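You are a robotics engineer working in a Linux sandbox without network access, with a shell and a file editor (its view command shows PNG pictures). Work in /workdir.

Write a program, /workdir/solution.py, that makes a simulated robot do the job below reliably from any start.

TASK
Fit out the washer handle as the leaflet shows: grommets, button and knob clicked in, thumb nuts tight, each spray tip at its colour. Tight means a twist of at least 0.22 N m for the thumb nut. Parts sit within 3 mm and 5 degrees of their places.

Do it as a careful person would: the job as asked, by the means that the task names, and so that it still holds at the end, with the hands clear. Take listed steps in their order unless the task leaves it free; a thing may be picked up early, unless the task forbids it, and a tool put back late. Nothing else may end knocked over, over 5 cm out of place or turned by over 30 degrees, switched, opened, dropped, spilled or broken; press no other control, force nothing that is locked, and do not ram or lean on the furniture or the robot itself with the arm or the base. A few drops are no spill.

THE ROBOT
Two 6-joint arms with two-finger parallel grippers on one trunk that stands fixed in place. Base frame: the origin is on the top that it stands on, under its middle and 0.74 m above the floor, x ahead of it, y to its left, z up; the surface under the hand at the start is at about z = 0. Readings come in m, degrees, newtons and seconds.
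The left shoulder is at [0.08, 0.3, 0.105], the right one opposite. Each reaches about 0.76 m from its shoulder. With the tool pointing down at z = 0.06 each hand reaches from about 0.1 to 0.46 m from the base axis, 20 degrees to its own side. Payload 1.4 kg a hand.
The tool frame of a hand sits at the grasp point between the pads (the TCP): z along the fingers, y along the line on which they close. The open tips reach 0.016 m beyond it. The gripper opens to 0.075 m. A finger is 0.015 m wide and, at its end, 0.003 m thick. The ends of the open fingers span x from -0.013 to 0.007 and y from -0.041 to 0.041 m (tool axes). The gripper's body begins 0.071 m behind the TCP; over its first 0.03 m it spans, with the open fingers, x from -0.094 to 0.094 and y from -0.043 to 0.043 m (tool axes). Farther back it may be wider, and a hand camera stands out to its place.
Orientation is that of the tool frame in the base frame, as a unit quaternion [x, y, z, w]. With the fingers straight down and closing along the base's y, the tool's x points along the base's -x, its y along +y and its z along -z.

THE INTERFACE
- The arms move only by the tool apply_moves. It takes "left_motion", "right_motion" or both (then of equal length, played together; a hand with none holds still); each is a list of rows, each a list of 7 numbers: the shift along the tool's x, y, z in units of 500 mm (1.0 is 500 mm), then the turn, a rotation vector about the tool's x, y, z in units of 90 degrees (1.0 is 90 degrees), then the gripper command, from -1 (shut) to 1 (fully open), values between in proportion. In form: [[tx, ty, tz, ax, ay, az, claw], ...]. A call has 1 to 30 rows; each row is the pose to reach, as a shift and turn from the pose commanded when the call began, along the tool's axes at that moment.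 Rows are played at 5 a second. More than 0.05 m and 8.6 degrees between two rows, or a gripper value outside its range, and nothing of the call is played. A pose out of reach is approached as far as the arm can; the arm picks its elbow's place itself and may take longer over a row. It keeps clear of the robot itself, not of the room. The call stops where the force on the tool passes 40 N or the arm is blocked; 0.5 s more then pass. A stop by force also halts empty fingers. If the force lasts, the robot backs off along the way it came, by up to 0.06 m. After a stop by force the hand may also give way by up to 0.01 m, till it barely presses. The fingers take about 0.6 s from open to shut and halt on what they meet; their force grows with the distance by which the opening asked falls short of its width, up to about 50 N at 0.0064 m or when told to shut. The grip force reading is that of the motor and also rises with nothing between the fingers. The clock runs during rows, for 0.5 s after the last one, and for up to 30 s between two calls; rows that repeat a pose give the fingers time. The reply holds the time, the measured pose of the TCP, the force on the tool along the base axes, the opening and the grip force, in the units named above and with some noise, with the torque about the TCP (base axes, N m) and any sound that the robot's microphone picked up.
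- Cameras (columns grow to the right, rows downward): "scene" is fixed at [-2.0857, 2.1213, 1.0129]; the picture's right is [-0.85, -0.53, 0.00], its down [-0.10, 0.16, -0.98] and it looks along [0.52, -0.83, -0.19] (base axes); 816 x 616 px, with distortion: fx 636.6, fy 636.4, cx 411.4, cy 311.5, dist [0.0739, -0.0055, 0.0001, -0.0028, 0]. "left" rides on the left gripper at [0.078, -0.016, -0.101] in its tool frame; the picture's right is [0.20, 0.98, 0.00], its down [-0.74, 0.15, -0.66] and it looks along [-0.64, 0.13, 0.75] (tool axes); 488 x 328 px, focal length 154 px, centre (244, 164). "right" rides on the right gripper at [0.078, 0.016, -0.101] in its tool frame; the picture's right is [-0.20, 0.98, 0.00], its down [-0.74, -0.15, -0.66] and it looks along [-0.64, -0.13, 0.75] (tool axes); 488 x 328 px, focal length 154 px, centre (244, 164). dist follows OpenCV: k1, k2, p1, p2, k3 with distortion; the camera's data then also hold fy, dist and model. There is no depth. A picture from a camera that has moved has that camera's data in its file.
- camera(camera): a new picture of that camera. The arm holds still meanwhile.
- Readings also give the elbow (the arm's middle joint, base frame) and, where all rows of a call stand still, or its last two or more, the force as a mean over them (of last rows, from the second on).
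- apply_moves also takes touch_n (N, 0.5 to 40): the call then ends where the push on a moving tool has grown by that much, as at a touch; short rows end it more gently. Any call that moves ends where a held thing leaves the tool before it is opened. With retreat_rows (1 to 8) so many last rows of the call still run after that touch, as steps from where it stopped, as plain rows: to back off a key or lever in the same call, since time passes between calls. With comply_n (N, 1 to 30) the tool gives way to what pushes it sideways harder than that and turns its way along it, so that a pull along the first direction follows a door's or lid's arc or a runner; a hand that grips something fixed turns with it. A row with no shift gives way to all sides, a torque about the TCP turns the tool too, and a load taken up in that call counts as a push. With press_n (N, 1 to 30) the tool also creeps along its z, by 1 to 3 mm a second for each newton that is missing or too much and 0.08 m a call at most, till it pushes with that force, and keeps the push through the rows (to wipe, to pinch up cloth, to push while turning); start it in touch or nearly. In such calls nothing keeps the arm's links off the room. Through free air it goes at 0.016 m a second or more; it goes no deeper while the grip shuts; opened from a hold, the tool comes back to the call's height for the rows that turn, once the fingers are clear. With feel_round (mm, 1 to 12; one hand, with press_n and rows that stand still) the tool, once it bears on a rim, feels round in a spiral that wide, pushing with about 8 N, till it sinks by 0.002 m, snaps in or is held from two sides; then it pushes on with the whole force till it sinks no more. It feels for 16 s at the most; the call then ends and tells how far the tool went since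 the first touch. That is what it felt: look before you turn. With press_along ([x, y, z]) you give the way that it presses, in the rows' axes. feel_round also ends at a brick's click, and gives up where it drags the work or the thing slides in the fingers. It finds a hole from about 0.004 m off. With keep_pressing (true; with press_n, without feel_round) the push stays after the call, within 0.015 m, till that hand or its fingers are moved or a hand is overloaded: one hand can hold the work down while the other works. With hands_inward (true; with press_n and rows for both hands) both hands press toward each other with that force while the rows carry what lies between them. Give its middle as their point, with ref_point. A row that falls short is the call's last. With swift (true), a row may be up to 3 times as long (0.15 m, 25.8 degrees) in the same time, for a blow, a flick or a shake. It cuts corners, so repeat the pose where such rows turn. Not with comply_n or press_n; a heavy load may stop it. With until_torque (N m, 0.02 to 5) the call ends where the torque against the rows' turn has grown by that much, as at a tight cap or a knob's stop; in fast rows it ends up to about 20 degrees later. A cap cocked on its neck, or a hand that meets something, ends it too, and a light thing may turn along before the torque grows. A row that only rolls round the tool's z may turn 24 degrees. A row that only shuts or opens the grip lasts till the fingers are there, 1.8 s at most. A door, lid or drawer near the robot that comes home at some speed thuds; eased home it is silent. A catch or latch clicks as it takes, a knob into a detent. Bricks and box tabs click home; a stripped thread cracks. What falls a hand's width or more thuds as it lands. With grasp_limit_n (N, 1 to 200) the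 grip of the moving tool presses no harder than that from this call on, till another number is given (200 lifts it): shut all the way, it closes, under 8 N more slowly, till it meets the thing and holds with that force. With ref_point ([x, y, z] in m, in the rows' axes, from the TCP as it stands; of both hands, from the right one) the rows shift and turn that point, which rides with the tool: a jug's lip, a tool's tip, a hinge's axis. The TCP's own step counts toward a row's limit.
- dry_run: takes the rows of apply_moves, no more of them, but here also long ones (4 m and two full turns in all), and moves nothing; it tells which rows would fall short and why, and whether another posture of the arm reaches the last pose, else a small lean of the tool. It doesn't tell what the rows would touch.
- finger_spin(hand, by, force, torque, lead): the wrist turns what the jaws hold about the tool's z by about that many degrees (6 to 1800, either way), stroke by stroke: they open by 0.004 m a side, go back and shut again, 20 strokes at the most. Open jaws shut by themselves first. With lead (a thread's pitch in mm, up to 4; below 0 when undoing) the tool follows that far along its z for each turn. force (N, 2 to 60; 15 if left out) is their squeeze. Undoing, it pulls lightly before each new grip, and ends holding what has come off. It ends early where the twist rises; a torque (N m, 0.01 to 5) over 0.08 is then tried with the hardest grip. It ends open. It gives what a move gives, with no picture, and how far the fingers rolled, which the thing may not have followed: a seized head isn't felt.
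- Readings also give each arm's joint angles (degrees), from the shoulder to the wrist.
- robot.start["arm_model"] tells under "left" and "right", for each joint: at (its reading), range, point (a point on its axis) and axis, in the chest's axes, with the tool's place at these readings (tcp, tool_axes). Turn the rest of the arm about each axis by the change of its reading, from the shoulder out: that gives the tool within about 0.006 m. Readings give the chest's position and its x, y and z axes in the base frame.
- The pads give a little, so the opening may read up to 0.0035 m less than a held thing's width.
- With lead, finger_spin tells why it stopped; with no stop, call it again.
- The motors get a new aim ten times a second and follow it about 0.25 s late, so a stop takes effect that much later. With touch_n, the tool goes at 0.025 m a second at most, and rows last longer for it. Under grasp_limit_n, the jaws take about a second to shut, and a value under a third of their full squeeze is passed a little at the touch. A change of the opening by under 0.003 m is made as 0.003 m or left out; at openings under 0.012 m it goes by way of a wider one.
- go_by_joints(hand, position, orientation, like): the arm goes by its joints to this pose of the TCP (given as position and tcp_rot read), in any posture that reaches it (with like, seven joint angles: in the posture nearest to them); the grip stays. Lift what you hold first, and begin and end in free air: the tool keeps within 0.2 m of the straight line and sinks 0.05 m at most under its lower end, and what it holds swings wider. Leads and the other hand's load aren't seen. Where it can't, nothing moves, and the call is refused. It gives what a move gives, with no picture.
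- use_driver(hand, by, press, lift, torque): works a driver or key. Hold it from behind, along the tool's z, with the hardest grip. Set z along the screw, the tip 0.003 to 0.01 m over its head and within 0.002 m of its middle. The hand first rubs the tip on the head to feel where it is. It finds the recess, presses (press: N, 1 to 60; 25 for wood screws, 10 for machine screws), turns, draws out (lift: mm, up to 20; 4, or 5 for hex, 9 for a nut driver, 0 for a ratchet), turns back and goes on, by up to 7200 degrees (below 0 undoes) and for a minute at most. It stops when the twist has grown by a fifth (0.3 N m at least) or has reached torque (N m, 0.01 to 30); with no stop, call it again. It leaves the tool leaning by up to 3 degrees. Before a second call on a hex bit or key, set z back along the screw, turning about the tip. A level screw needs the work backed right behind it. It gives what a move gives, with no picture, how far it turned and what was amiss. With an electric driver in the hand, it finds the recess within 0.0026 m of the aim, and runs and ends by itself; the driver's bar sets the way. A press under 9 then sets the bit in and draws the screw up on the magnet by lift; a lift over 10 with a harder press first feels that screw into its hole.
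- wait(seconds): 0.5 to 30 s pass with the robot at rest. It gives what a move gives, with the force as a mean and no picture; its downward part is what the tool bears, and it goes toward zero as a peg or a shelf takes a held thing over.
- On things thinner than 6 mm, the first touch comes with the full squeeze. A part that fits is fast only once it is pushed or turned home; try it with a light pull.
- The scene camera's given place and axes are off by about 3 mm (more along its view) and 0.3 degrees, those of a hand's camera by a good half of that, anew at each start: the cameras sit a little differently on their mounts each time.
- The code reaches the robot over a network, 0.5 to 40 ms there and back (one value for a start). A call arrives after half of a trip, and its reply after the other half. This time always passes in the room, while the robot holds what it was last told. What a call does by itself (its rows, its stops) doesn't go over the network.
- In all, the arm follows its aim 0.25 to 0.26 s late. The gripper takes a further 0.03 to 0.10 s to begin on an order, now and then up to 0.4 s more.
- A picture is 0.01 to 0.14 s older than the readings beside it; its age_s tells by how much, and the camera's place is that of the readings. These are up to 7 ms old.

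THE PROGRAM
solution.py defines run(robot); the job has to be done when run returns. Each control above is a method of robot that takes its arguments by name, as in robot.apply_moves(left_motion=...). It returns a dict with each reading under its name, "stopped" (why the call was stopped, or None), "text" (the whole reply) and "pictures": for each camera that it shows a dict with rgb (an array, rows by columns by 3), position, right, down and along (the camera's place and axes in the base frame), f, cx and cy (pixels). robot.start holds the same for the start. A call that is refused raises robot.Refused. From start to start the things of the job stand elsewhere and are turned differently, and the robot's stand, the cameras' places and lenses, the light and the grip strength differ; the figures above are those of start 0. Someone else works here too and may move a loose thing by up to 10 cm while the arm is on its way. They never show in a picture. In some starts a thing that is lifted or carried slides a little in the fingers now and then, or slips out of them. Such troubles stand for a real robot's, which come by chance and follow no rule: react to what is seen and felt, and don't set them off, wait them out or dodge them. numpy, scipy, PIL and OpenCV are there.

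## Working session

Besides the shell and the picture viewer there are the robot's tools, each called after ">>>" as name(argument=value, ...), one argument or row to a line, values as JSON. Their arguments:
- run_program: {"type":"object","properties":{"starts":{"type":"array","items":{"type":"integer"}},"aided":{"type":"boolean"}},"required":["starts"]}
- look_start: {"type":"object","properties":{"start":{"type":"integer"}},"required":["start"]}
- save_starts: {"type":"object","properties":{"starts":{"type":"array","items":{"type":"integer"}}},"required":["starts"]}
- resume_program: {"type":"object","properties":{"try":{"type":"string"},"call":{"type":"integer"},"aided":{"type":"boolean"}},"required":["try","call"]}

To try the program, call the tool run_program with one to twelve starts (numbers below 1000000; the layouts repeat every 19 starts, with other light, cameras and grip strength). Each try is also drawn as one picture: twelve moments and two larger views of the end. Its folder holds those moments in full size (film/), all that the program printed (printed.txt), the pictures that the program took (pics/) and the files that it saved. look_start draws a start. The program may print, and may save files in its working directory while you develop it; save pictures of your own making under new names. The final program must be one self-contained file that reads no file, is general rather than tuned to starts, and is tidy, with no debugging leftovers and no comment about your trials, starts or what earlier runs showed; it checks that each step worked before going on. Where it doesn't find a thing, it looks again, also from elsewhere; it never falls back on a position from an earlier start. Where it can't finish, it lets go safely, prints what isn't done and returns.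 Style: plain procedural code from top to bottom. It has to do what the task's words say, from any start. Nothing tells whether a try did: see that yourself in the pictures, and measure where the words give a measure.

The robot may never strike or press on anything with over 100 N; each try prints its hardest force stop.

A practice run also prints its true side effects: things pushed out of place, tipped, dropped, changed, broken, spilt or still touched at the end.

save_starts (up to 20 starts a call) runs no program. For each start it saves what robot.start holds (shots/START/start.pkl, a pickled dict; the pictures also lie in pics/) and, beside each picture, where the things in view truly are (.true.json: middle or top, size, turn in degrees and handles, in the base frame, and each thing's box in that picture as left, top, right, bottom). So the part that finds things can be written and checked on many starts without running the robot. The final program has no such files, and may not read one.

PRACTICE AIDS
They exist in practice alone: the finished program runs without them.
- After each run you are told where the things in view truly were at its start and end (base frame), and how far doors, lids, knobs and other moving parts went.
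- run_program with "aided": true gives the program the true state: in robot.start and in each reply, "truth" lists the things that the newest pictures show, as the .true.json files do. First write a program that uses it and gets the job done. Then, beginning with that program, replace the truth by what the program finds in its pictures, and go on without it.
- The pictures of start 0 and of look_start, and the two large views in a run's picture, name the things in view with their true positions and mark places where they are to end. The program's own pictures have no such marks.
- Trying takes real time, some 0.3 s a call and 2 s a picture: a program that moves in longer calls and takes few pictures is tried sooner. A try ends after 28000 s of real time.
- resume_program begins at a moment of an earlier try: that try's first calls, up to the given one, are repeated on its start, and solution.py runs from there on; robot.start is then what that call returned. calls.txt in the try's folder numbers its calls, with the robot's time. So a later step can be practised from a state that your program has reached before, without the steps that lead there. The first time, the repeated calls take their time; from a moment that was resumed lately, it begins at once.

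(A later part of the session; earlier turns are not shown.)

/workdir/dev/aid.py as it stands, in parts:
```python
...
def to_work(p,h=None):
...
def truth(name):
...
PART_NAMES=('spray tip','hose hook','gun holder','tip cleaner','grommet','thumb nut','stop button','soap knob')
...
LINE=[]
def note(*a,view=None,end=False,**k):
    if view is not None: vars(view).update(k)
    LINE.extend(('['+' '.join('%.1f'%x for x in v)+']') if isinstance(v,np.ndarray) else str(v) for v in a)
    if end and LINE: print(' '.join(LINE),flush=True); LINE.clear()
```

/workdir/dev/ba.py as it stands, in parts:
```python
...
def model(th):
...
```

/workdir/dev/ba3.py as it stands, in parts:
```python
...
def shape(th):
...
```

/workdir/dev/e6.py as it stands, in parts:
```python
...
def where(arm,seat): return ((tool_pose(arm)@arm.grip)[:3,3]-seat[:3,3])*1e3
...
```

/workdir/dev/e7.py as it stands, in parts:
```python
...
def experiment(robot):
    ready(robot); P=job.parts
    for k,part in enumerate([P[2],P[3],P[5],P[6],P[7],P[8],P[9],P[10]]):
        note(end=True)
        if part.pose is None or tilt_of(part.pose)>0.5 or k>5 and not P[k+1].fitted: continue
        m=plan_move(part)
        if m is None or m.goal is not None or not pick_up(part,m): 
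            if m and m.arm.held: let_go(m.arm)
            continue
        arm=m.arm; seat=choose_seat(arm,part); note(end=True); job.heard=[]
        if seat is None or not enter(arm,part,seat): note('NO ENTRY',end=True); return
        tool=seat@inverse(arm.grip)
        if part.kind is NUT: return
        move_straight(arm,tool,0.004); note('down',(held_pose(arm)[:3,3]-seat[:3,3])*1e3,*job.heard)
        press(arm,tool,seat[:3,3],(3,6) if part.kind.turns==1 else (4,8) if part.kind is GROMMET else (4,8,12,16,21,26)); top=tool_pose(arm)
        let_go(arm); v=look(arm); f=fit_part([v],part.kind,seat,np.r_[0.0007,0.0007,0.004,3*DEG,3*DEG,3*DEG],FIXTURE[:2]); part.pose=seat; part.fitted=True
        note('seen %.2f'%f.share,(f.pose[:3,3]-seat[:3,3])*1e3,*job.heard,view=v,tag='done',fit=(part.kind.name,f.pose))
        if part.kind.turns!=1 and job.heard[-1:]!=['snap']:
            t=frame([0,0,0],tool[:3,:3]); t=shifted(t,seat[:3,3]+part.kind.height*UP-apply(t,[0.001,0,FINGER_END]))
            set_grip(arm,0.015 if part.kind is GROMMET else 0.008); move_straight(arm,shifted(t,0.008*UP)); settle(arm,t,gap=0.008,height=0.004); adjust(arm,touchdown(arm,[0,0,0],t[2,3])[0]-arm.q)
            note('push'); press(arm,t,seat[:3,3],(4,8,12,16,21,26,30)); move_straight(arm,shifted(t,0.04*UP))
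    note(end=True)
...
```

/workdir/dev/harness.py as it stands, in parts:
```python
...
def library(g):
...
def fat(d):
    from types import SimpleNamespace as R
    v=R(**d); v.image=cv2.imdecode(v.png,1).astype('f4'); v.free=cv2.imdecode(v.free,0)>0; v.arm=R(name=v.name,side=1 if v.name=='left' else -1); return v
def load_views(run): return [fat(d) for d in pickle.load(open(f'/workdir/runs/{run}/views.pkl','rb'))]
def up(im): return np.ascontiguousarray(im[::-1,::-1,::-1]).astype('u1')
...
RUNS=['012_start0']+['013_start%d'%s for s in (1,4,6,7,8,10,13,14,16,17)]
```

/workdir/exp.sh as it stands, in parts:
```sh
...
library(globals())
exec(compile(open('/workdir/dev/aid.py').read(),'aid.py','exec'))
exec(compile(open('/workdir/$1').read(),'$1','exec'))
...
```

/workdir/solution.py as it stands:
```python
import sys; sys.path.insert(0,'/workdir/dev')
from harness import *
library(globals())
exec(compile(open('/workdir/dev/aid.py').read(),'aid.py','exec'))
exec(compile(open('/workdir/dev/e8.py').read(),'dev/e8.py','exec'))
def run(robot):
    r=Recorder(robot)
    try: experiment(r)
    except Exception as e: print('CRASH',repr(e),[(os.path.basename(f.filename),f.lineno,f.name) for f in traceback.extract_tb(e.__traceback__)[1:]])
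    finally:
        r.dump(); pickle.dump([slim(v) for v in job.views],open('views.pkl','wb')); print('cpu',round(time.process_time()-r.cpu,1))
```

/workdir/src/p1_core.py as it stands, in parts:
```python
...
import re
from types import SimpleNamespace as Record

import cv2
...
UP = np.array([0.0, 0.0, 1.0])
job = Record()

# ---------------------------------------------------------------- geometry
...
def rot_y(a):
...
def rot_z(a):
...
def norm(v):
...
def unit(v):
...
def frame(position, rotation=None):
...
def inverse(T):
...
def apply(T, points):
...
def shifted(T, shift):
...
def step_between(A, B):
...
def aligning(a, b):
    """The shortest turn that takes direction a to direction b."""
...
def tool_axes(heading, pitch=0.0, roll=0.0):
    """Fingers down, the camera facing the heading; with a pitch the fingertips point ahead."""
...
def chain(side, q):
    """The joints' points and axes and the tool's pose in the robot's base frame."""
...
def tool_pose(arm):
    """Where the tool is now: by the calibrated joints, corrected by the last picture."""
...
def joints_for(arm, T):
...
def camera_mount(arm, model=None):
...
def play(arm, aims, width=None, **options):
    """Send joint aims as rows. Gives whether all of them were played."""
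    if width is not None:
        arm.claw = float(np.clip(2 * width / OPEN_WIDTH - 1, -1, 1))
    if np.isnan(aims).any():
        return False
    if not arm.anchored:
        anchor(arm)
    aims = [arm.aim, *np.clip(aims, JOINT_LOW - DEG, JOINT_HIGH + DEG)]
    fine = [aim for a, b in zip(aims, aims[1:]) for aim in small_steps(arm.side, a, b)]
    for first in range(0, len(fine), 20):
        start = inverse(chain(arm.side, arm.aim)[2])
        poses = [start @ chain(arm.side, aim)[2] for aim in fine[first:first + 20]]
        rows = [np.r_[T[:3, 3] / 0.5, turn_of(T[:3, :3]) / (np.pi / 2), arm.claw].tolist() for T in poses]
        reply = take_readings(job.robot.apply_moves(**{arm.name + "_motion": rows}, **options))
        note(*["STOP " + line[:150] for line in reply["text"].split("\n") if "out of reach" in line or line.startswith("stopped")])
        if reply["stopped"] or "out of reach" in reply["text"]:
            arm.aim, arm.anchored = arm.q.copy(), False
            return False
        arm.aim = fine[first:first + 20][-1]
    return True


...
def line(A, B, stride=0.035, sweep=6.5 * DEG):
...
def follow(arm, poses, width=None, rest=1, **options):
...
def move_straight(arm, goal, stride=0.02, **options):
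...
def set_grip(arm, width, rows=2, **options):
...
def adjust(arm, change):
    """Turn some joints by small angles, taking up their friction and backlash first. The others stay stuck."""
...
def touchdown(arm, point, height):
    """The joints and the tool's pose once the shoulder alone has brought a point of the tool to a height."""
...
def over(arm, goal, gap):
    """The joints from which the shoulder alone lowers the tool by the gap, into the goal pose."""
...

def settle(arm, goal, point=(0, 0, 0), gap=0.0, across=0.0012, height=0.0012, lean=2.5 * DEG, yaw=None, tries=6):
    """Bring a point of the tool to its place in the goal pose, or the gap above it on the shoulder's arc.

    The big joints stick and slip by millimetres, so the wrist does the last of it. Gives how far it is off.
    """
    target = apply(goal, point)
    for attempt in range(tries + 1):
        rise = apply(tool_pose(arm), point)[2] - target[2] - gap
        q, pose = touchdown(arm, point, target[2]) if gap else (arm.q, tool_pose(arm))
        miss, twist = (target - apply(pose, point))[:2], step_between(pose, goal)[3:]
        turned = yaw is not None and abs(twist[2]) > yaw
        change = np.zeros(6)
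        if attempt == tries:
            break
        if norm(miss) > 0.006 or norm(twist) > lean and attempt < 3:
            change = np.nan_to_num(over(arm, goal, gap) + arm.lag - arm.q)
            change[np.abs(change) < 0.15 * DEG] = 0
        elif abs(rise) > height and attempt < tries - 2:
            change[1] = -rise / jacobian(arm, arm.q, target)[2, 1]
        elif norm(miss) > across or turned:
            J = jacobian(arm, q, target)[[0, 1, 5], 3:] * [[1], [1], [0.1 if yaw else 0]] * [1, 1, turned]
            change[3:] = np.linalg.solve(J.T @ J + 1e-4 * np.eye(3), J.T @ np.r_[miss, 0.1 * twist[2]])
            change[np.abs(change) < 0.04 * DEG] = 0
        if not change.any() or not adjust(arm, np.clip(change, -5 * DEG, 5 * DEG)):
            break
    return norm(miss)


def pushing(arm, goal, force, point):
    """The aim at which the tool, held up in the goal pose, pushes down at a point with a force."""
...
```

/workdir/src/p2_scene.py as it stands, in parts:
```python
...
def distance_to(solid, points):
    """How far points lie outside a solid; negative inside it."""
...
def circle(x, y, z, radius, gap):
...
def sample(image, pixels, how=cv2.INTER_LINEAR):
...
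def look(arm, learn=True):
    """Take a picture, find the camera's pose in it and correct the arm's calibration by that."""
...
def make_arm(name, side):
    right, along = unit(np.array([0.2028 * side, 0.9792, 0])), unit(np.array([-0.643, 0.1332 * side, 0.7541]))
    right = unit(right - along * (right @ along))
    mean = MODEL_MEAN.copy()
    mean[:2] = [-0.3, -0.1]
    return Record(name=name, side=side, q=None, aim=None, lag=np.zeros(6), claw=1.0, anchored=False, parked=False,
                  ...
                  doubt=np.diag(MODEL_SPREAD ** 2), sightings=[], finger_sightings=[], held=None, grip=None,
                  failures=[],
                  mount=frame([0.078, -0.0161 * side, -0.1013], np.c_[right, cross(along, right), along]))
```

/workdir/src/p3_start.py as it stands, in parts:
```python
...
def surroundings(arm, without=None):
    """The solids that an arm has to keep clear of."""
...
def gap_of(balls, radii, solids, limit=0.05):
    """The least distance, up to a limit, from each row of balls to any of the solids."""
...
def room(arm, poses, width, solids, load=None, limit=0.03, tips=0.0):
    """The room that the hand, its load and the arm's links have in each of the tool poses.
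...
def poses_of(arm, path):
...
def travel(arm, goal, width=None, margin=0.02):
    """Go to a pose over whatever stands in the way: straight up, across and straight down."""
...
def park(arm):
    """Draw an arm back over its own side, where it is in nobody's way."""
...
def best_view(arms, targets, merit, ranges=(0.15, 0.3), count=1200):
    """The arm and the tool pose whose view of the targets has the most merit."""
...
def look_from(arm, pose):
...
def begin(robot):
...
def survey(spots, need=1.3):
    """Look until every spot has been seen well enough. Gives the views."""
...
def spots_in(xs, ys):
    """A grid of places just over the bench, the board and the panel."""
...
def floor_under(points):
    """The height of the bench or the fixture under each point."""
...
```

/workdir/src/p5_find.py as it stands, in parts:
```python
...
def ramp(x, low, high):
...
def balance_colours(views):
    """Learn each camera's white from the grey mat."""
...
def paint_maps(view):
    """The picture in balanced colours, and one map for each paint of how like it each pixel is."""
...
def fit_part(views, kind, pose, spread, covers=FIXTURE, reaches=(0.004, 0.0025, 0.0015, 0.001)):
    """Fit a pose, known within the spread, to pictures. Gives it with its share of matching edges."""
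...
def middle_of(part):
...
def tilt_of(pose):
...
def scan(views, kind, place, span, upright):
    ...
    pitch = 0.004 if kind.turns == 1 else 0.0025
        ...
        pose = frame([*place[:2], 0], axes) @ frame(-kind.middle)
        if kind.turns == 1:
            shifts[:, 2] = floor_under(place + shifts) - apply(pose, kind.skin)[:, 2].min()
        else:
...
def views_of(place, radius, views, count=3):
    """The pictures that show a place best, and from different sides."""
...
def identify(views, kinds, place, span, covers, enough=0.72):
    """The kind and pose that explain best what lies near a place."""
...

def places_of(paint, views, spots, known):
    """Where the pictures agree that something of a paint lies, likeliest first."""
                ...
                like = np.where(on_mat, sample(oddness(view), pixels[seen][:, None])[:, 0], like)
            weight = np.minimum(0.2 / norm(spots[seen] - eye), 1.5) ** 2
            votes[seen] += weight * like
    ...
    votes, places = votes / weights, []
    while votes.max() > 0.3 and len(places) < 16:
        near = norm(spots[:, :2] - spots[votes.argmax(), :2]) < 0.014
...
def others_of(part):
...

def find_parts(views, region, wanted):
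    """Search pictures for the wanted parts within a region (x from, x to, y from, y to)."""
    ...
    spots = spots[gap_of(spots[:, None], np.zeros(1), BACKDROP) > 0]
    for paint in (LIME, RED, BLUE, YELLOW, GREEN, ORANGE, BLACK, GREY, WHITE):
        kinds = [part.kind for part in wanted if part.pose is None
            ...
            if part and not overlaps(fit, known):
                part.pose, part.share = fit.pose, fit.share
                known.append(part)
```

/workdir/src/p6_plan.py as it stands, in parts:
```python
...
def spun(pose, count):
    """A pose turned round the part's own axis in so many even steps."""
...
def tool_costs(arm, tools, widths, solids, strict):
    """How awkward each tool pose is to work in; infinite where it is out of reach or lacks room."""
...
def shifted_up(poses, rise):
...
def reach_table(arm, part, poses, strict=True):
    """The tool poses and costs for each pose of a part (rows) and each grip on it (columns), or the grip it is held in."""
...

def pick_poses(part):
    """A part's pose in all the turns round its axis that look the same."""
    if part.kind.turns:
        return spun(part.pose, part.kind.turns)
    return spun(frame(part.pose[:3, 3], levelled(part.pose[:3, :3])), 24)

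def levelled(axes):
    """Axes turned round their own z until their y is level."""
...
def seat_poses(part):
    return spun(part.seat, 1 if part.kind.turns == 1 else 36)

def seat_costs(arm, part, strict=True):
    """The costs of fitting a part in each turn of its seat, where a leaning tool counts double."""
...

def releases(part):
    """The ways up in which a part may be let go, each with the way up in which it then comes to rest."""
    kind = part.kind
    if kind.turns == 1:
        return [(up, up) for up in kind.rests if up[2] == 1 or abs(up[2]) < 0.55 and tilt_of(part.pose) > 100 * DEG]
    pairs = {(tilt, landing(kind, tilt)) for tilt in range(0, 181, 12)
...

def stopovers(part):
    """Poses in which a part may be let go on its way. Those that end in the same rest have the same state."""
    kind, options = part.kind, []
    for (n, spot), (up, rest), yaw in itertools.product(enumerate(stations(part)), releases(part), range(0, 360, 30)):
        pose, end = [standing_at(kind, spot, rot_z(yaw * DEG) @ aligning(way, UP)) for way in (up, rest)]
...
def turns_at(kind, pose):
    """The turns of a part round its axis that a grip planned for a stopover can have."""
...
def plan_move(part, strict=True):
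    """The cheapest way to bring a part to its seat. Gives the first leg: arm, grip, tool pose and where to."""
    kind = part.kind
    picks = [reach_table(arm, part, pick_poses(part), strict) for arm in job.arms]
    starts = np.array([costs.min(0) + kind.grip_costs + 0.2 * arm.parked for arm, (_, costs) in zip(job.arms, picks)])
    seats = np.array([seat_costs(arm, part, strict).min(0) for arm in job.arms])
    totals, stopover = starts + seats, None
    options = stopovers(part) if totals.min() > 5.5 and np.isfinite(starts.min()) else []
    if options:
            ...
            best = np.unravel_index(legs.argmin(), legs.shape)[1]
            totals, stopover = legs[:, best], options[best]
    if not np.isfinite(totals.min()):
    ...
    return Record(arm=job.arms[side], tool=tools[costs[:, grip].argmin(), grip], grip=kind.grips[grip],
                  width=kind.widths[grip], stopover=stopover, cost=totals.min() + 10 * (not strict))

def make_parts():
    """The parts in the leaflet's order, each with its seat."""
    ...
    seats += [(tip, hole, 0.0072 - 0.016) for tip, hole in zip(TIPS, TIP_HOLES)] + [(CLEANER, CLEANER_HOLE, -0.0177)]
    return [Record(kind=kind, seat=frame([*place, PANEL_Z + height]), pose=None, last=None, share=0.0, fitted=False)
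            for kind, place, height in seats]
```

```bash
cd /workdir; cat > src/p7_work.py <<'E'
# ---------------------------------------------------------------- keeping track of the loose parts

# Regions of the bench, each as x from, x to, y from, y to.
BESIDE_HANDLE = [(-0.23, 0.25, 0.2, 0.53), (-0.23, 0.25, -0.51, -0.2)]
ROUND_HANDLE = [(-0.25, 0.22, -0.2, 0.2)]
OUTSKIRTS = [(-0.33, 0.33, 0.53, 0.66), (-0.33, 0.2, -0.66, -0.51), (-0.33, -0.23, -0.53, 0.53), (0.25, 0.33, 0.2, 0.53)]


def lose(part):
    part.last, part.pose, part.fitted = middle_of(part), None, False


def refit(part, views):
    """Fit a loose part to new pictures, starting from where it was."""
    spread = STANDING if tilt_of(part.pose) < 3 * DEG else LYING * [0.6, 0.6, 0.4, 0.4, 0.4, 0.5]
    return fit_part(views, part.kind, part.pose, spread, FIXTURE + others_of(part))


def take_stock(regions):
    """Look over some regions, forget the parts that are gone from their places and find the missing ones."""
    first = len(job.views) * (job.left.white is not None)
    job.unexplored = [box(*region, 0, 0.075) for region in regions]
    for region in regions:
        survey(spots_in(region[:2], region[2:]))
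    job.unexplored, views = [], job.views[first:]
    if job.left.white is None:
        balance_colours(views)
    for part in job.parts:
        near = part.pose is not None and not part.fitted and views_of(middle_of(part), part.kind.radius, views)
        if near and not in_seat(part):
            fit = refit(part, near)
            if fit.seen > 30 and fit.share < 0.3:
                lose(part)
    find_parts(views, regions)
    note("stock", len(views), "missing", [part.kind.name for part in job.parts if part.pose is None], end=True)


def search_near(place):
    x, y = np.clip(place[:2], [-0.2, -0.55], [0.15, 0.55])
    take_stock([(x - 0.125, x + 0.125, y - 0.125, y + 0.125)])


def close_views(place, radius):
    """Two pictures of a place from close by and from different sides."""
    targets, views = place + circle(0, 0, 0, radius, 1)[::2, :3], []

    def merit(arm, poses, seen):
        ways = unit((poses @ arm.mount)[:, :3, 3] - place)
        apart = [norm(ways - unit(view.pose[:3, 3] - place)) / 0.8 for view in views]
        return seen.mean(1) * (seen > 0).mean(1) * np.min(apart + [np.ones(len(ways))], 0)

    for _ in range(4):
        view = len(views) < 2 and look_from(*best_view(job.arms, targets, merit, (0.12, 0.2))[1:])
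        views += [view] if view else []
    return views


def examine(part):
    """Make sure from close by how a loose part lies."""
    place, kind = middle_of(part), part.kind
    views, covers = close_views(place, kind.radius), FIXTURE + others_of(part)
    part.sure = True
    if views:
        fits = [identify(views, [kind], place, 0.012, covers, 0.8)] + [refit(part, views)] * (kind is not KNOB)
        fit = max(filter(None, fits), key=lambda fit: fit.rank, default=None)
        note("examine", kind.name, *(["%.2f" % fit.share, middle_of(fit) * 1e3, "t%.0f" % (tilt_of(fit.pose) / DEG)] if fit else []), view=views[-1], tag="exam", fit=fit and (kind.name, fit.pose), end=True)
        if fit and fit.share > 0.42:
            part.pose = fit.pose
        else:
            lose(part)


# ---------------------------------------------------------------- picking up and setting down

RUBBER_SQUEEZE, FULL_SQUEEZE = 9, 200


def held_pose(arm):
    return tool_pose(arm) @ arm.grip


def see_in_hand(arm):
    """Take a picture and measure how the held part sits between the pads. Gives whether it is there."""
    if arm.held is None:
        return False
    kind, view = arm.held.kind, look(arm)
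    paint_maps(view)
    own = Record(**{**vars(view), "pose": camera_mount(arm)})
    spread = np.r_[0.002, 0.0006, 0.0015, 1.5 * DEG, 3 * DEG, 1.5 * DEG]
    fits = [fit_part([own], kind, arm.grip, spread, [])]
    for pitch, slide in itertools.product((0, -12, 12, -26, 26), (0, 0.005, -0.004)) if fits[0].share < 0.55 else []:
        slip = frame([0, 0, 0.011 + slide], rot_y(pitch * DEG)) @ frame([0, 0, -0.011])
        fits.append(fit_part([own], kind, slip @ arm.grip, spread * 1.5, []))
        fits[-1].rank -= 0.08
    fit = max(fits, key=lambda fit: fit.rank)
    note("hand %.2f" % fit.share, (middle_of(fit) - apply(arm.grip, kind.middle)) * 1e3, "%.0f" % (norm(step_between(arm.grip, fit.pose)[3:]) / DEG))
    if fit.share > 0.35:
        arm.grip = fit.pose
    note(view=view, tag="hand", fit=(kind.name, view.pose @ inverse(own.pose) @ arm.grip))
    return fit.share > 0.35


def shut(arm, squeeze):
    play(arm, [arm.q] * 2, 0.0, grasp_limit_n=squeeze)
    if squeeze < FULL_SQUEEZE:
        set_grip(arm, 0.0, 4)


def back_off(arm, rise=0.04):
    return move_straight(arm, shifted(tool_pose(arm), rise * UP))


def let_go(arm):
    arm.held = None
    play(arm, [arm.q] * 2)
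    set_grip(arm, arm.width + SPARE_WIDTH + 0.002)
    back_off(arm)


def pick_up(part, move):
    """Look at a part once more from close by, grip it and lift it. Gives whether it is in the hand."""
    arm, kind = move.arm, part.kind
    arm.failures.append(move.tool)
    if not use(arm) or not travel(arm, shifted(move.tool, 0.04 * UP), move.width + SPARE_WIDTH + 0.003):
        note("NO WAY to pick")
        return False
    view = look(arm)
    fit = refit(part, [view])
    note("pick", kind.name, arm.name, "%.1f" % move.cost, "lean%.0f" % (np.arccos(-move.tool[2, 2]) / DEG), "%.2f" % fit.share, (middle_of(fit) - middle_of(part)) * 1e3, view=view, tag="pick", fit=(kind.name, fit.pose))
    if fit.share < 0.4 and fit.seen > 20:
        part.sure = False
        examine(part)
        return False
    turned = fit.pose[:3, :3] @ part.pose[:3, :3].T if kind.turns else aligning(part.pose[:3, 2], fit.pose[:3, 2])
    tool = frame(middle_of(fit), turned) @ frame(-middle_of(part)) @ move.tool
    part.pose = fit.pose
    if move_straight(arm, tool):
        settle(arm, tool)
    miss = step_between(tool, tool_pose(arm))[:3]
    note("e", miss * 1e3)
    if norm(miss) < 0.004:
        grip = inverse(tool_pose(arm)) @ tool @ move.grip
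        arm.grip = shifted(grip, [0, (apply(move.grip, kind.centre) - apply(grip, kind.centre))[1], 0])
        shut(arm, RUBBER_SQUEEZE if kind is GROMMET else FULL_SQUEEZE)
        note("w%.1f" % (arm.width * 1e3))
    if norm(miss) >= 0.004 or abs(arm.width - move.width) > 0.007:
        set_grip(arm, move.width + SPARE_WIDTH)
        back_off(arm)
        part.sure = False
        return False
    arm.held, part.origin, part.pose = part, part.pose, None
    back_off(arm, 0.045)
    if see_in_hand(arm):
        arm.failures.pop()
        return True
    if arm.held:
        move_straight(arm, tool)
        let_go(arm)
        part.pose, part.sure = part.origin, False
    return False


def lower(arm, point, height):
    """Bring a point of the tool to a height with the shoulder alone, so that nothing else slips."""
    return adjust(arm, touchdown(arm, point, height)[0] - arm.q)


def enter(arm, seat, depth):
    """Line the held part up over its hole or post and lower it until it has entered."""
    entry, keyed = shifted(seat, depth * UP), arm.held.kind.turns == 1
    if not travel(arm, poses_of(arm, [over(arm, entry @ inverse(arm.grip), 0.01)])[0]):
        note("NO WAY to enter")
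        return False
    for attempt in range(9):
        if not see_in_hand(arm):
            return False
        aim = shifted(entry, rot_z(2.4 * attempt) @ [0.0005 * np.sqrt(attempt), 0, 0])
        off = settle(arm, aim @ inverse(arm.grip), arm.grip[:3, 3], 0.007, 0.0003, 0.003, 2 * DEG, 0.5 * DEG * keyed, 8)
        if off < 0.002:
            lower(arm, arm.grip[:3, 3], entry[2, 3] - 0.007)
            see_in_hand(arm)
            note("enter %.1f" % (off * 1e3), (held_pose(arm)[:3, 3] - entry[:3, 3]) * 1e3, "tilt%.1f" % (tilt_of(held_pose(arm)) / DEG))
            if arm.held and held_pose(arm)[2, 3] < entry[2, 3] - 0.002:
                return True
            lower(arm, arm.grip[:3, 3], entry[2, 3] + 0.008)
    return False


def set_down(arm, options):
    """Let the held part go in the handiest of some stopovers. Gives whether that worked."""
    part = arm.held
    poses = np.array([turns_at(part.kind, option.pose) for option in options])
    costs = reach_table(arm, part, shifted_up(poses.reshape(-1, 4, 4), 0.002), False)[1].reshape(poses.shape[:2])
    k, n = np.unravel_index(np.argmin(costs + [[option.cost] for option in options]), costs.shape)
    option, pose = options[k], poses[k, n]
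    note("down", option.state, "t%.0f" % (tilt_of(pose) / DEG), "%.1f" % costs[k, n])
    if not np.isfinite(costs[k, n]):
        return False
    if option.depth:
        there = enter(arm, pose, option.depth)
    else:
        there = travel(arm, shifted(pose, 0.025 * UP) @ inverse(arm.grip))
        see_in_hand(arm)
    if not there or not arm.held:
        arm.failures.append(pose @ inverse(arm.grip))
        return False
    move_straight(arm, shifted(pose, 0.001 * UP) @ inverse(arm.grip), 0.008)
    if held_pose(arm)[2, 3] > pose[2, 3] + 0.0015:
        lower(arm, arm.grip[:3, 3], pose[2, 3])
    let_go(arm)
    part.pose, part.sure = option.rest @ inverse(option.pose) @ pose, option.cost == 0 and tilt_of(pose) < DEG
    return True


def put_aside(arm):
    """Free the hand of its part: at a stopover, or else where the part came from."""
    for attempt in range(4):
        if arm.held:
            origin = shifted(arm.held.origin, 0.002 * UP)
            back = [Record(pose=T, rest=T, depth=0.0, cost=8.0, state=None) for T in pick_poses(arm.held.kind, origin)]
            set_down(arm, [option for option in stopovers(arm.held, origin) if option.rest[2, 2] > -0.9] + back)


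# ---------------------------------------------------------------- fitting

CLICKING = [GROMMET, BUTTON, KNOB]
NUT_TRAVEL, THREAD_PITCH, TIGHT_TWIST = 0.006, 0.001, 0.38


def entry_depth(part):
    """How far a part still has to sink when it first meets its hole or its post."""
    kind = part.kind
    if kind.turns == 1 or kind is NUT:
        return PANEL_Z + 0.021 - part.seat[2, 3]
    return 0.012 if kind is KNOB else 0.016 if kind in TIPS else PANEL_Z - part.seat[2, 3]


def in_seat(part):
    """Whether a part stands in its hole or on its post, if not yet all the way down."""
    off = part.pose[:3, 3] - part.seat[:3, 3]
    turned = part.kind.turns == 1 and part.pose[0, 0] < np.cos(5 * DEG)
    return norm(off[:2]) < 0.003 and off[2] < entry_depth(part) - 0.0015 and tilt_of(part.pose) < 9 * DEG and not turned


def see_in_seat(part, views):
    """Fit a part to pictures of its seat. Gives how far above the seat it is, or None if it isn't in it."""
    spread, covers = np.r_[0.0007, 0.0007, 0.003, 2 * DEG, 2 * DEG, 15 * DEG], FIXTURE + others_of(part)
    starts = [shifted(part.seat, rise * UP) for rise in np.arange(0, entry_depth(part), 0.005)]
    starts += [start @ frame([0, 0, 0], rot_z(30 * DEG)) for start in starts if part.kind is NUT]
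    fit = max((fit_part(views, part.kind, start, spread, covers) for start in starts), key=lambda fit: fit.share)
    note("seen %.2f" % fit.share, (fit.pose[:3, 3] - part.seat[:3, 3]) * 1e3, "t%.0f" % (tilt_of(fit.pose) / DEG), view=views[-1], tag="done", fit=(part.kind.name, fit.pose))
    if fit.share < 0.3 or not in_seat(Record(kind=part.kind, pose=fit.pose, seat=part.seat)):
        return None
    part.pose = fit.pose
    return fit.pose[2, 3] - part.seat[2, 3]


def check_seat(part, views):
    """As see_in_seat, but with a second look from elsewhere unless the part shows to be all the way down."""
    rise = see_in_seat(part, views) if views else None
    if rise is None or rise > 0.0018 and part.kind is not NUT:
        views = close_views(apply(part.seat, part.kind.middle), part.kind.radius)
        rise = see_in_seat(part, views) if views else None
    return rise


def snapped():
    return [word for word in job.heard if word in ("snap", "pop")][-1:] == ["snap"]


def press(arm, tool, point, forces):
    """Push down harder and harder until something snaps home, then ease off."""
    for force in forces:
        if snapped() or not play(arm, [pushing(arm, tool, force, point)] * 2):
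            break
        note("%d:%.1f" % (force, (tool_pose(arm)[2, 3] - tool[2, 3]) * 1e3), *job.heard)
    play(arm, [joints_for(arm, tool)] * 2)


def insert(arm):
    """Put the held part into its seat, press it and let it go. Gives whether it went in."""
    part, kind = arm.held, arm.held.kind
    costs = seat_costs(arm, part, False)
    seat = seat_poses(part)[costs.argmin()]
    if not np.isfinite(costs.min()) or not enter(arm, seat, entry_depth(part)):
        arm.failures.append(seat @ inverse(arm.grip))
        note("NOT ENTERED %.1f" % costs.min())
        return False
    seat = shifted(seat, (NUT_TRAVEL if kind is NUT else 0.002 if kind is GROMMET else 0) * UP)
    forces = (4, 8, 12, 16, 20) if kind in (BUTTON, KNOB) else (4, 8) if kind in TIPS else (4,)
    for twist in np.array([0, 1.5, -1.5, 3, -3, 5, -5]) * DEG:
        tool = seat @ frame([0, 0, 0], rot_z(twist)) @ inverse(arm.grip)
        if twist:
            move_straight(arm, shifted(tool, 0.013 * UP), 0.004)
            settle(arm, shifted(tool, 0.013 * UP), arm.grip[:3, 3], across=0.001, height=0.003, yaw=0.4 * DEG)
        move_straight(arm, tool, 0.004)
        press(arm, tool, apply(held_pose(arm), kind.centre), forces)
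        if kind.turns != 1 or not see_in_hand(arm) or apply(held_pose(arm), [0.03, 0, 0])[2] < seat[2, 3] + 0.004:
            break
    part.pose, part.last = seat, None
    let_go(arm)
    return True


def push_home(part):
    """Press a part down in its seat with the fingertips."""
    top, rise = apply(part.seat, part.kind.height * UP), max(part.pose[2, 3] - part.seat[2, 3], 0)
    turns = [tool_axes(heading * DEG, pitch * DEG) for heading in range(0, 360, 15) for pitch in (-12, 0, 12, 24, 36)]
    tools = np.array([frame(top + 0.008 * UP - axes @ [0.0005, 0, 0.008], axes) for axes in turns])
    width = 0.015 if part.kind is GROMMET else 0.004
    costs = np.array([tool_costs(arm, tools, np.full(len(tools), width - SPARE_WIDTH), surroundings(arm, part), True)
                      + arm.parked for arm in job.arms])
    side, k = np.unravel_index(costs.argmin(), costs.shape)
    arm, tool = job.arms[side], tools[k]
    arm.failures.append(tool)
    if np.isfinite(costs.min()) and use(arm) and travel(arm, shifted(tool, (0.014 + rise) * UP), width):
        look(arm)
        if settle(arm, tool, (0, 0, FINGER_END), 0.01 + rise, 0.0008, 0.004) < 0.003:
            lower(arm, (0, 0, 0), tool[2, 3])
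            note("push")
            press(arm, tool, top, (5, 9, 13, 17, 22, 27, 32) if part.kind in CLICKING else (4, 8, 12))
        back_off(arm)
    if snapped():
        arm.failures.pop()


# ---------------------------------------------------------------- turning a thumb nut

NUT_OPENING = 0.046


def turning_tool(part, heading, rise):
    """The tool on a nut, leaning so that the wrist stands over the stud and the fingers clear the bracket."""
    axes = tool_axes(heading, np.arctan2(*-HAND_LINK[::2]))
    return frame(part.seat[:3, 3] + (rise + 0.012) * UP - axes @ [0, 0, 0.011], axes)


def plan_strokes(part):
    """The arm, the heading at which each stroke begins and the stroke's length, a multiple of the nut's lobes."""
    headings, plans = np.arange(0, -480, -10) * DEG, []
    tools = np.array([turning_tool(part, heading, 0.0) for heading in headings])
    for arm in job.arms:
        solids = surroundings(arm, part)
        costs = tool_costs(arm, tools, np.full(len(tools), NUT_OPENING - SPARE_WIDTH), solids, True) + arm.parked
        costs[room(arm, tools, NUT_OPENING, solids, tips=0.006) < 0.006] = np.inf
        plans += [(costs[k:k + count + 1].max() + 18 / count, arm, headings[k], count * 10 * DEG)
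                  for k in range(36) for count in (6, 12)]
    return min(plans, key=lambda plan: plan[0])


def twist_of(arm):
    """The clockwise twist that the wrist puts on what it holds, from how far it trails its aim."""
    return (-step_between(chain(arm.side, arm.q)[2], chain(arm.side, arm.aim)[2])[5] - 0.9 * DEG) * STIFFNESS[5]


def stroke(arm, part, heading, length, rise):
    """Turn the held nut clockwise, in smaller steps once it bites. Gives the twist, or None if the arm was stopped."""
    angle, twists = 0.0, [0.0, 0.0]
    while angle < length - 1e-6 and min(twists[-2:]) < TIGHT_TWIST:
        step = min(20 * DEG if twists[-1] < 0.14 else 4 * DEG, length - angle)
        angles = np.linspace(angle, angle + step, 2 + int(step / (7 * DEG)))[1:]
        if not follow(arm, [turning_tool(part, heading - a, rise) for a in angles]):
            return None
        angle, twists = angle + step, twists + [twist_of(arm)]
    note("%.2f" % twists[-1])
    return min(twists[-2:])


def tighten(part):
    """Run a nut down its stud, stroke by stroke. Gives whether it came tight."""
    cost, arm, heading, length = plan_strokes(part)
    rise, twist = np.clip(part.pose[2, 3] - part.seat[2, 3], 0, NUT_TRAVEL), None
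    note("strokes", arm.name, "%.1f %.0f %.0f" % (cost, heading / DEG, length / DEG))
    start = turning_tool(part, heading, rise)
    if np.isfinite(cost) and use(arm) and travel(arm, shifted(start, 0.03 * UP), NUT_OPENING):
        look(arm)
        move_straight(arm, start)
        for count in range(int(9 * 2 * np.pi / length)):
            start = turning_tool(part, heading, rise)
            if settle(arm, start, across=0.003, height=0.003) > 0.005:
                break
            shut(arm, FULL_SQUEEZE)
            twist = stroke(arm, part, heading, length, rise) if arm.width > 0.026 else None
            play(arm, [arm.q] * 2, NUT_OPENING)
            if twist is None or twist >= TIGHT_TWIST:
                break
            if count % 3 == 2:
                look(arm)
            rise = max(rise - THREAD_PITCH * length / (2 * np.pi), 0)
            if not follow(arm, [turning_tool(part, heading - a, rise) for a in np.arange(length, -1e-6, -7.5 * DEG)]):
                break
        back_off(arm)
    if twist is None or twist < TIGHT_TWIST:
        arm.failures.append(turning_tool(part, heading - length / 2, 0.0))
        return False
    return True
E
cat > src/p8_run.py <<'E'
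# ---------------------------------------------------------------- the job, step by step


def glance(part):
    """A picture of a part that has just been worked on, from where the hand stands."""
    return views_of(middle_of(part), part.kind.radius, [look(arm) for arm in job.arms if not arm.parked])


def fasten(part):
    """Make a part fast that stands in its seat, and check that it is."""
    kind = part.kind
    if kind is NUT:
        rise = check_seat(part, glance(part))
        fast = rise is not None and tighten(part)
    elif kind in CLICKING and not snapped():
        rise = see_in_seat(part, glance(part) or close_views(middle_of(part), kind.radius))
        if rise is not None or check_seat(part, []) is not None:
            push_home(part)
        fast = snapped() or part.pushed
        part.pushed = True
    else:
        fast = True
    rise = check_seat(part, glance(part))
    if rise is not None and rise > 0.002 and kind in SLIM:
        push_home(part)
        rise = check_seat(part, glance(part))
    part.fitted = fast and rise is not None and rise < 0.002 or kind in CLICKING and snapped()
    if part.fitted:
        part.pose = shifted(frame(part.seat[:3, 3], part.pose[:3, :3] if kind is NUT else None), 0 * UP)
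    elif rise is None:
        lose(part)
    elif kind.turns == 1:
        part.sure = False


def loose_like(part):
    """The loose parts whose places are known and that would do for this part's seat, the plainest first."""
    alike = [other for other in job.parts if other.kind is part.kind and not other.fitted and other.pose is not None
             and (other is part or not in_seat(other))]
    return sorted(alike, key=lambda other: (tilt_of(other.pose) > 3 * DEG) + norm(middle_of(other) - part.seat[:3, 3]))


def exchange(part, other):
    for name in ("pose", "last", "sure"):
        vars(part)[name], vars(other)[name] = vars(other)[name], vars(part)[name]


def choose_move(part):
    """Of like parts, take the one that is easiest to bring to this seat. Gives the plan for it."""
    best = None
    for other in loose_like(part):
        move = plan_move(Record(kind=part.kind, pose=other.pose, seat=part.seat, itself=other))
        if move and (best is None or move.cost < best[0].cost):
            best = move, other
        if best and best[0].cost < 4:
            break
    if best:
        exchange(part, best[1])
    return best and best[0]


def find_again(part):
    """Search for parts that went missing: near where they were, and for this one farther and farther round."""
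    for lost in job.parts:
        if lost.pose is None and lost.last is not None:
            place, lost.last = lost.last, None
            search_near(place)
    for regions in (BESIDE_HANDLE, ROUND_HANDLE, OUTSKIRTS, BESIDE_HANDLE + ROUND_HANDLE):
        if not loose_like(part):
            take_stock(regions)
    return bool(loose_like(part))


def carry(part, move):
    """Pick a part up and take it to its seat or to the next stopover."""
    arm = move.arm
    if pick_up(part, move):
        job.heard.clear()
        part.pushed = False
        if not (set_down(arm, move.stopovers) if move.stopovers else insert(arm)):
            put_aside(arm)


def bring_home(part):
    """Fit one part, whatever has become of it."""
    job.heard.clear()
    stuck = 0
    for attempt in range(20):
        note(end=True)
        if part.fitted or any(arm.held for arm in job.arms) or not find_again(part):
            return
        if part.pose is not None and in_seat(part) and stuck < 3:
            fasten(part)
            stuck += 1
            continue
        move = choose_move(part)
        if move is None:
            note("NO PLAN", part.kind.name)
            other = loose_like(part)[0]
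            if other.sure and attempt > 2:
                return
            search_near(middle_of(other)) if other.sure else examine(other)
        elif not part.sure:
            examine(part)
        elif part.kind is NUT and stuck:
            return
        else:
            stuck = 0
            carry(part, move)


def inspect():
    """Look the handle over once more and strike off the parts that are no longer in their places."""
    views = survey(spots_in((-0.08, 0.09), (-0.17, 0.18)), 1.6)
    for part in job.parts:
        if part.fitted and part.kind is not GROMMET:
            note(part.kind.name)
            rise = check_seat(part, views_of(middle_of(part), part.kind.radius, views))
            part.fitted = rise is not None and rise < 0.0025
            if rise is None:
                lose(part)
    note(end=True)


def ready_for(part):
    """Whether what lies under a part is in place."""
    return all(other.fitted for other in job.parts[:job.parts.index(part)] if norm((other.seat - part.seat)[:2, 3]) < 0.001)


def run(robot):
    if not begin(robot):
        print("Nothing is done: the handle was not found.")
        return
    take_stock(BESIDE_HANDLE)
    for _ in range(3):
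        for part in job.parts:
            if not part.fitted and ready_for(part):
                bring_home(part)
                note("==", part.kind.name, part.fitted, round(job.reply["clock"]), end=True)
        inspect()
        if all(part.fitted for part in job.parts):
            break
    for arm in job.arms:
        put_aside(arm)
        park(arm)
    missing = [part.kind.name for part in job.parts if not part.fitted]
    print("Not done: " + ", ".join(missing) + "." if missing else "All parts are fitted.")
E
python3 - <<'E'
def sub(path,a,b,n=1):
    s=open(path).read(); assert s.count(a)>=1,(path,a); open(path,'w').write(s.replace(a,b) if n==0 else s.replace(a,b,n))
P1,P2,P3,P4,P5,P6,P7,P8=['src/'+n+'.py' for n in 'p1_core p2_scene p3_start p4_parts p5_find p6_plan p7_work p8_run'.split()]
# Records compare by identity
sub(P1,"from types import SimpleNamespace as Record\n","from types import SimpleNamespace\n")
sub(P1,'''job = Record()
''','''

class Record(SimpleNamespace):
    """Named values. A record equals only itself."""
    __eq__, __hash__ = object.__eq__, object.__hash__


job = Record()
''')
sub(P1,'''        if reply["stopped"] or "out''','''        if arm.held and ("left the tool" in str(reply["stopped"]) or arm.width < 0.004):
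            arm.held.last, arm.held = tool_pose(arm)[:3, 3], None
        if reply["stopped"] or "out''')
sub(P1,"lean=2.5 * DEG, yaw=None,","lean=2.5 * DEG, yaw=0.0,")
sub(P1,"turned = yaw is not None and abs(twist[2]) > yaw","turned = 0 < yaw < abs(twist[2])")
sub(P2,"failures=[],","failures=[], white=None,")
s=open(P5).read(); a=s.index('def find_parts('); b=s.index("    for paint in (LIME, RED")
s=s[:a]+'''def find_parts(views, regions):
    """Search pictures for the missing parts within some regions."""
    spots = np.array([(x, y, z) for region in regions for x in np.arange(*region[:2], 0.006)
                      for y in np.arange(*region[2:], 0.006) for z in (0.009, 0.024)])
    spots[:, 2] += floor_under(spots)
    spots = spots[gap_of(spots[:, None], np.zeros(1), BACKDROP) > 0]
    wanted = [part for part in job.parts if part is not job.left.held and part is not job.right.held]
'''+s[b:]
s=s.replace("part.pose, part.share = fit.pose, fit.share","part.pose, part.last = fit.pose, None\n                part.sure = fit.share > 0.62 and tilt_of(fit.pose) < 3 * DEG and fit.kind is not KNOB")
s=s.replace('''            weight = np.minimum(0.2 / norm''','''            if paint == BLACK:
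                behind = eye + (spots[seen] - eye) * ((eye[2] - PANEL_Z) / (eye[2] - spots[seen, 2]))[:, None]
                like *= np.where(distance_to(PANEL, behind) < 0.002, sample(darkness(view), pixels[seen][:, None])[:, 0], 1)
            weight = np.minimum(0.2 / norm''')
s=s.replace('''def places_of(''','''def darkness(view):
    """Where a picture is darker than round about, as black parts are on the dark panel."""
    light = view.image.mean(2).astype(np.uint8)
    return ramp(cv2.GaussianBlur(light, (0, 0), 1.5) / (cv2.medianBlur(light, 61) + np.float32(1)), 0.92, 0.72)


def places_of(''')
s=s.replace("len(places) < 16","len(places) < 24")
open(P5,'w').write(s)
sub(P6,'''def pick_poses(part):
    """A part's pose in all the turns round its axis that look the same."""
    if part.kind.turns:
        return spun(part.pose, part.kind.turns)
    return spun(frame(part.pose[:3, 3], levelled(part.pose[:3, :3])), 24)''','''def pick_poses(kind, pose):
    """A part's pose in all the turns round its axis that look the same."""
    return spun(pose, kind.turns) if kind.turns else spun(frame(pose[:3, 3], levelled(pose[:3, :3])), 24)''')
sub(P6,"pick_poses(part), strict","pick_poses(kind, part.pose), strict")
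sub(P6,'''def releases(part):''','''def releases(kind, pose):''')
sub(P6,'''    kind = part.kind
    if kind.turns == 1:
        return [(up, up) for up in kind.rests if up[2] == 1 or abs(up[2]) < 0.55 and tilt_of(part.pose) > 100 * DEG]''','''    if kind.turns == 1:
        return [(up, up) for up in kind.rests if up[2] == 1 or abs(up[2]) < 0.55 and tilt_of(pose) > 100 * DEG]''')
sub(P6,"def stopovers(part):","def stopovers(part, origin):")
sub(P6,"releases(part), range","releases(kind, origin), range")
sub(P6,"options = stopovers(part) if","options = stopovers(part, part.pose) if")
sub(P6,"totals, stopover = starts + seats, None","totals, chosen = starts + seats, []")
sub(P6,"totals, stopover = legs[:, best], options[best]","totals, chosen = legs[:, best], [option for option in options if option.state == options[best].state]")
sub(P6,"stopover=stopover","stopovers=chosen")
sub(P6,"last=None, share=0.0, fitted=False)","last=None, origin=None,\n                   sure=False, pushed=False, fitted=False)")
sub(P8,'''        move = plan_move(Record(kind=part.kind, pose=other.pose, seat=part.seat, itself=other))
''','''        exchange(part, other)
        move = plan_move(part)
        exchange(part, other)
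''')
sub(P8,"shifted(frame(part.seat[:3, 3], part.pose[:3, :3] if kind is NUT else None), 0 * UP)","part.seat")
E
cat > dev/tp.py <<'E'
from harness import *; library(globals())
def note(*a,**k): pass
def world(run):
    V=load_views(run); h=V[-1].handle[0] if V[-1].handle else V[0].handle[0]
    job.left,job.right=job.arms=make_arm('left',1),make_arm('right',-1); job.unexplored=[]; job.mapped=[]
    for a in job.arms:
        a.model[:2]=-np.array(h['centre'][:2])+[0.024,0]; a.width=0.075
    for v in V: v.arm=job.arms[v.name=='right']; v.maps=None
    V=[v for v in V if v.tag!='close']; balance_colours(V); job.parts=make_parts()
    find_parts(V,BESIDE_HANDLE)
if __name__=='__main__':
  for run in [r for r in RUNS if len(sys.argv)<2 or r.split('start')[1] in sys.argv[1:]]:
    t0=time.time(); world(run); out=[]; t1=time.time(); T=pickle.load(open(f'/workdir/runs/{run}/truth.pkl','rb'))
    for p in job.parts:
        if p.pose is None: out.append('MISSING '+p.kind.name); continue
        t=min([t for t in T if t['name'] in p.kind.name] or [dict(at=np.zeros(3),tilt=0)],key=lambda t:norm(t['at']-middle_of(p))); e=(middle_of(p)-t['at'])*1000; tl=tilt_of(p.pose)/DEG
        if norm(e)>5.5 or abs(tl-t['tilt'])>6: out.append(f"ERR {p.kind.name} e{e.round()} tilt {tl:.0f}/{t['tilt']}")
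    for p in job.parts:
        if not loose_like(p): continue
        m=choose_move(p); tl=tilt_of(p.pose)/DEG
        if m is None: out.append(f'{p.kind.name[:5]}{middle_of(p)[:2].round(2)} t{tl:.0f} NONE')
        elif m.stopovers or m.cost>5 or tl>8: out.append(f"{p.kind.name[:5]} t{tl:.0f} {m.arm.name[0]} {m.cost:.1f}"+(f" ->{m.stopovers[0].state[0]} t{tilt_of(m.stopovers[0].rest)/DEG:.0f}" if m.stopovers else ''))
        if p.kind is NUT:
            c,a,h,l=plan_strokes(p)
            if c>4: out.append(f'str {a.name[0]} {c:.1f} {l/DEG:.0f}')
        p.pose=p.seat; p.fitted=True
    print(run,job.left.model[:2].round(2),round(t1-t0),round(time.time()-t1),'s',out,flush=True)
E
cd dev; (python3 tp.py 0 1 4 6 7 > /tmp/a.txt 2>&1 &  python3 tp.py 8 10 13 14 16 17 > /tmp/b.txt 2>&1; wait); cat /tmp/a.txt /tmp/b.txt
```

```text
012_start0 [-0.26 -0.24] 13 2 s ['hose  t90 l 12.8 ->0 t0', 'gun h t20 l 3.4', 'str l 4.1 60']
013_start1 [-0.32 -0.09] 9 5 s ['ERR soap knob e[ 91. 401.  20.] tilt 0/0', 'hose  t17 l 2.7', 'red s t0 r 5.5']
013_start4 [-0.32 -0.14] 7 11 s ['stop  t68 l 7.0 ->0 t0', 'red s t0 l 5.9', 'yello t0 r 6.4']
013_start6 [-0.32 -0.09] 25 8 s ['red s t0 r 5.7', 'tip c t89 r 10.2']
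013_start7 [-0.32 -0.09] 23 5 s ['thumb t88 l 8.6 ->1 t0']
013_start8 [-0.31 -0.1 ] 21 11 s ['gromm t0 r 4.8 ->1 t0', 'gromm t60 r 6.9 ->1 t0', 'red s t0 r 6.2']
013_start10 [-0.32 -0.19] 19 6 s ['ERR soap knob e[-2. -1.  2.] tilt 48/41', 'stop  t71 l 9.0 ->1 t0', 'soap  t48 l 7.9 ->1 t0', 'yello t0 l 5.9']
013_start13 [-0.32 -0.19] 20 5 s ['ERR stop button e[-1. -1.  1.] tilt 130/180', 'stop  t130 l 14.0 ->1 t90', 'green t0 r 6.0 ->rack t0']
013_start14 [-0.32 -0.04] 20 6 s ['soap  t180 l 24.3 ->0 t180', 'hose  t1 l 6.9 ->1 t0']
013_start16 [-0.32 -0.09] 14 9 s ['red s t0 r 7.0', 'green t180 r 17.9 ->1 t89']
013_start17 [-0.32 -0.09] 16 10 s ['gromm t0 r 4.7 ->0 t0', 'red s t87 r 8.2']
```

```bash
cd /workdir; python3 - <<'E'
s=open('dev/aid.py').read()
s=s.replace("if end and LINE: print(' '.join(LINE),flush=True); LINE.clear()","if end and LINE: open('notes.txt','a').write('#%d v%d '%(len(job.robot.log),len(job.views))+' '.join(LINE)+'\\n'); LINE.clear()")
s=s.replace("def note(*a,view=None,end=False,**k):","def note(*a,view=None,end=False,**k):\n    if not hasattr(job,'robot'): return")
open('dev/aid.py','w').write(s)
E
cat > dev/full.py <<'E'
_run=run
HEIGHTS={'grommet':.0459,'thumb nut':.063,'stop button':.048,'soap knob':.0555,'spray tip':.0548,'hose hook':.0737,'gun holder':.072,'tip cleaner':.0495}
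def experiment(robot):
    try: _run(robot)
    finally: note(end=True)
    T=[]
    for L in robot.truths[::-1][:14]:
        for t in L:
            if t['name'] in PART_NAMES and not any(o['name']==t['name'] and norm(np.array(o['centre'])-t['centre'])<0.008 for o in T): T.append(dict(t,at=to_work(t['centre'])))
    bad=[]
    for p in job.parts:
        want=apply(p.seat,p.kind.middle); c=[t for t in T if t['name'] in p.kind.name]
        t=min(c,key=lambda t:norm(t['at']-want)) if c else None
        if t is None or norm(t['at']-want)>0.03: bad.append(p.kind.name+' unseen')
        elif norm((t['at']-want)[:2])>0.003 or abs((t['at']-want)[2])>0.002 or t['tilt']>3: bad.append('%s %s t%d'%(p.kind.name,((t['at']-want)*1e3).round(),t['tilt']))
    N=open('notes.txt').read()
    print('VERDICT',bad,{k:N.count(k) for k in ('pick ','enter ','NOT ENT','NO WAY','NO PLAN','STOP','stock','examine','thud','pop') if N.count(k)})
E
./exp.sh dev/full.py
```

```text
(no output)
```

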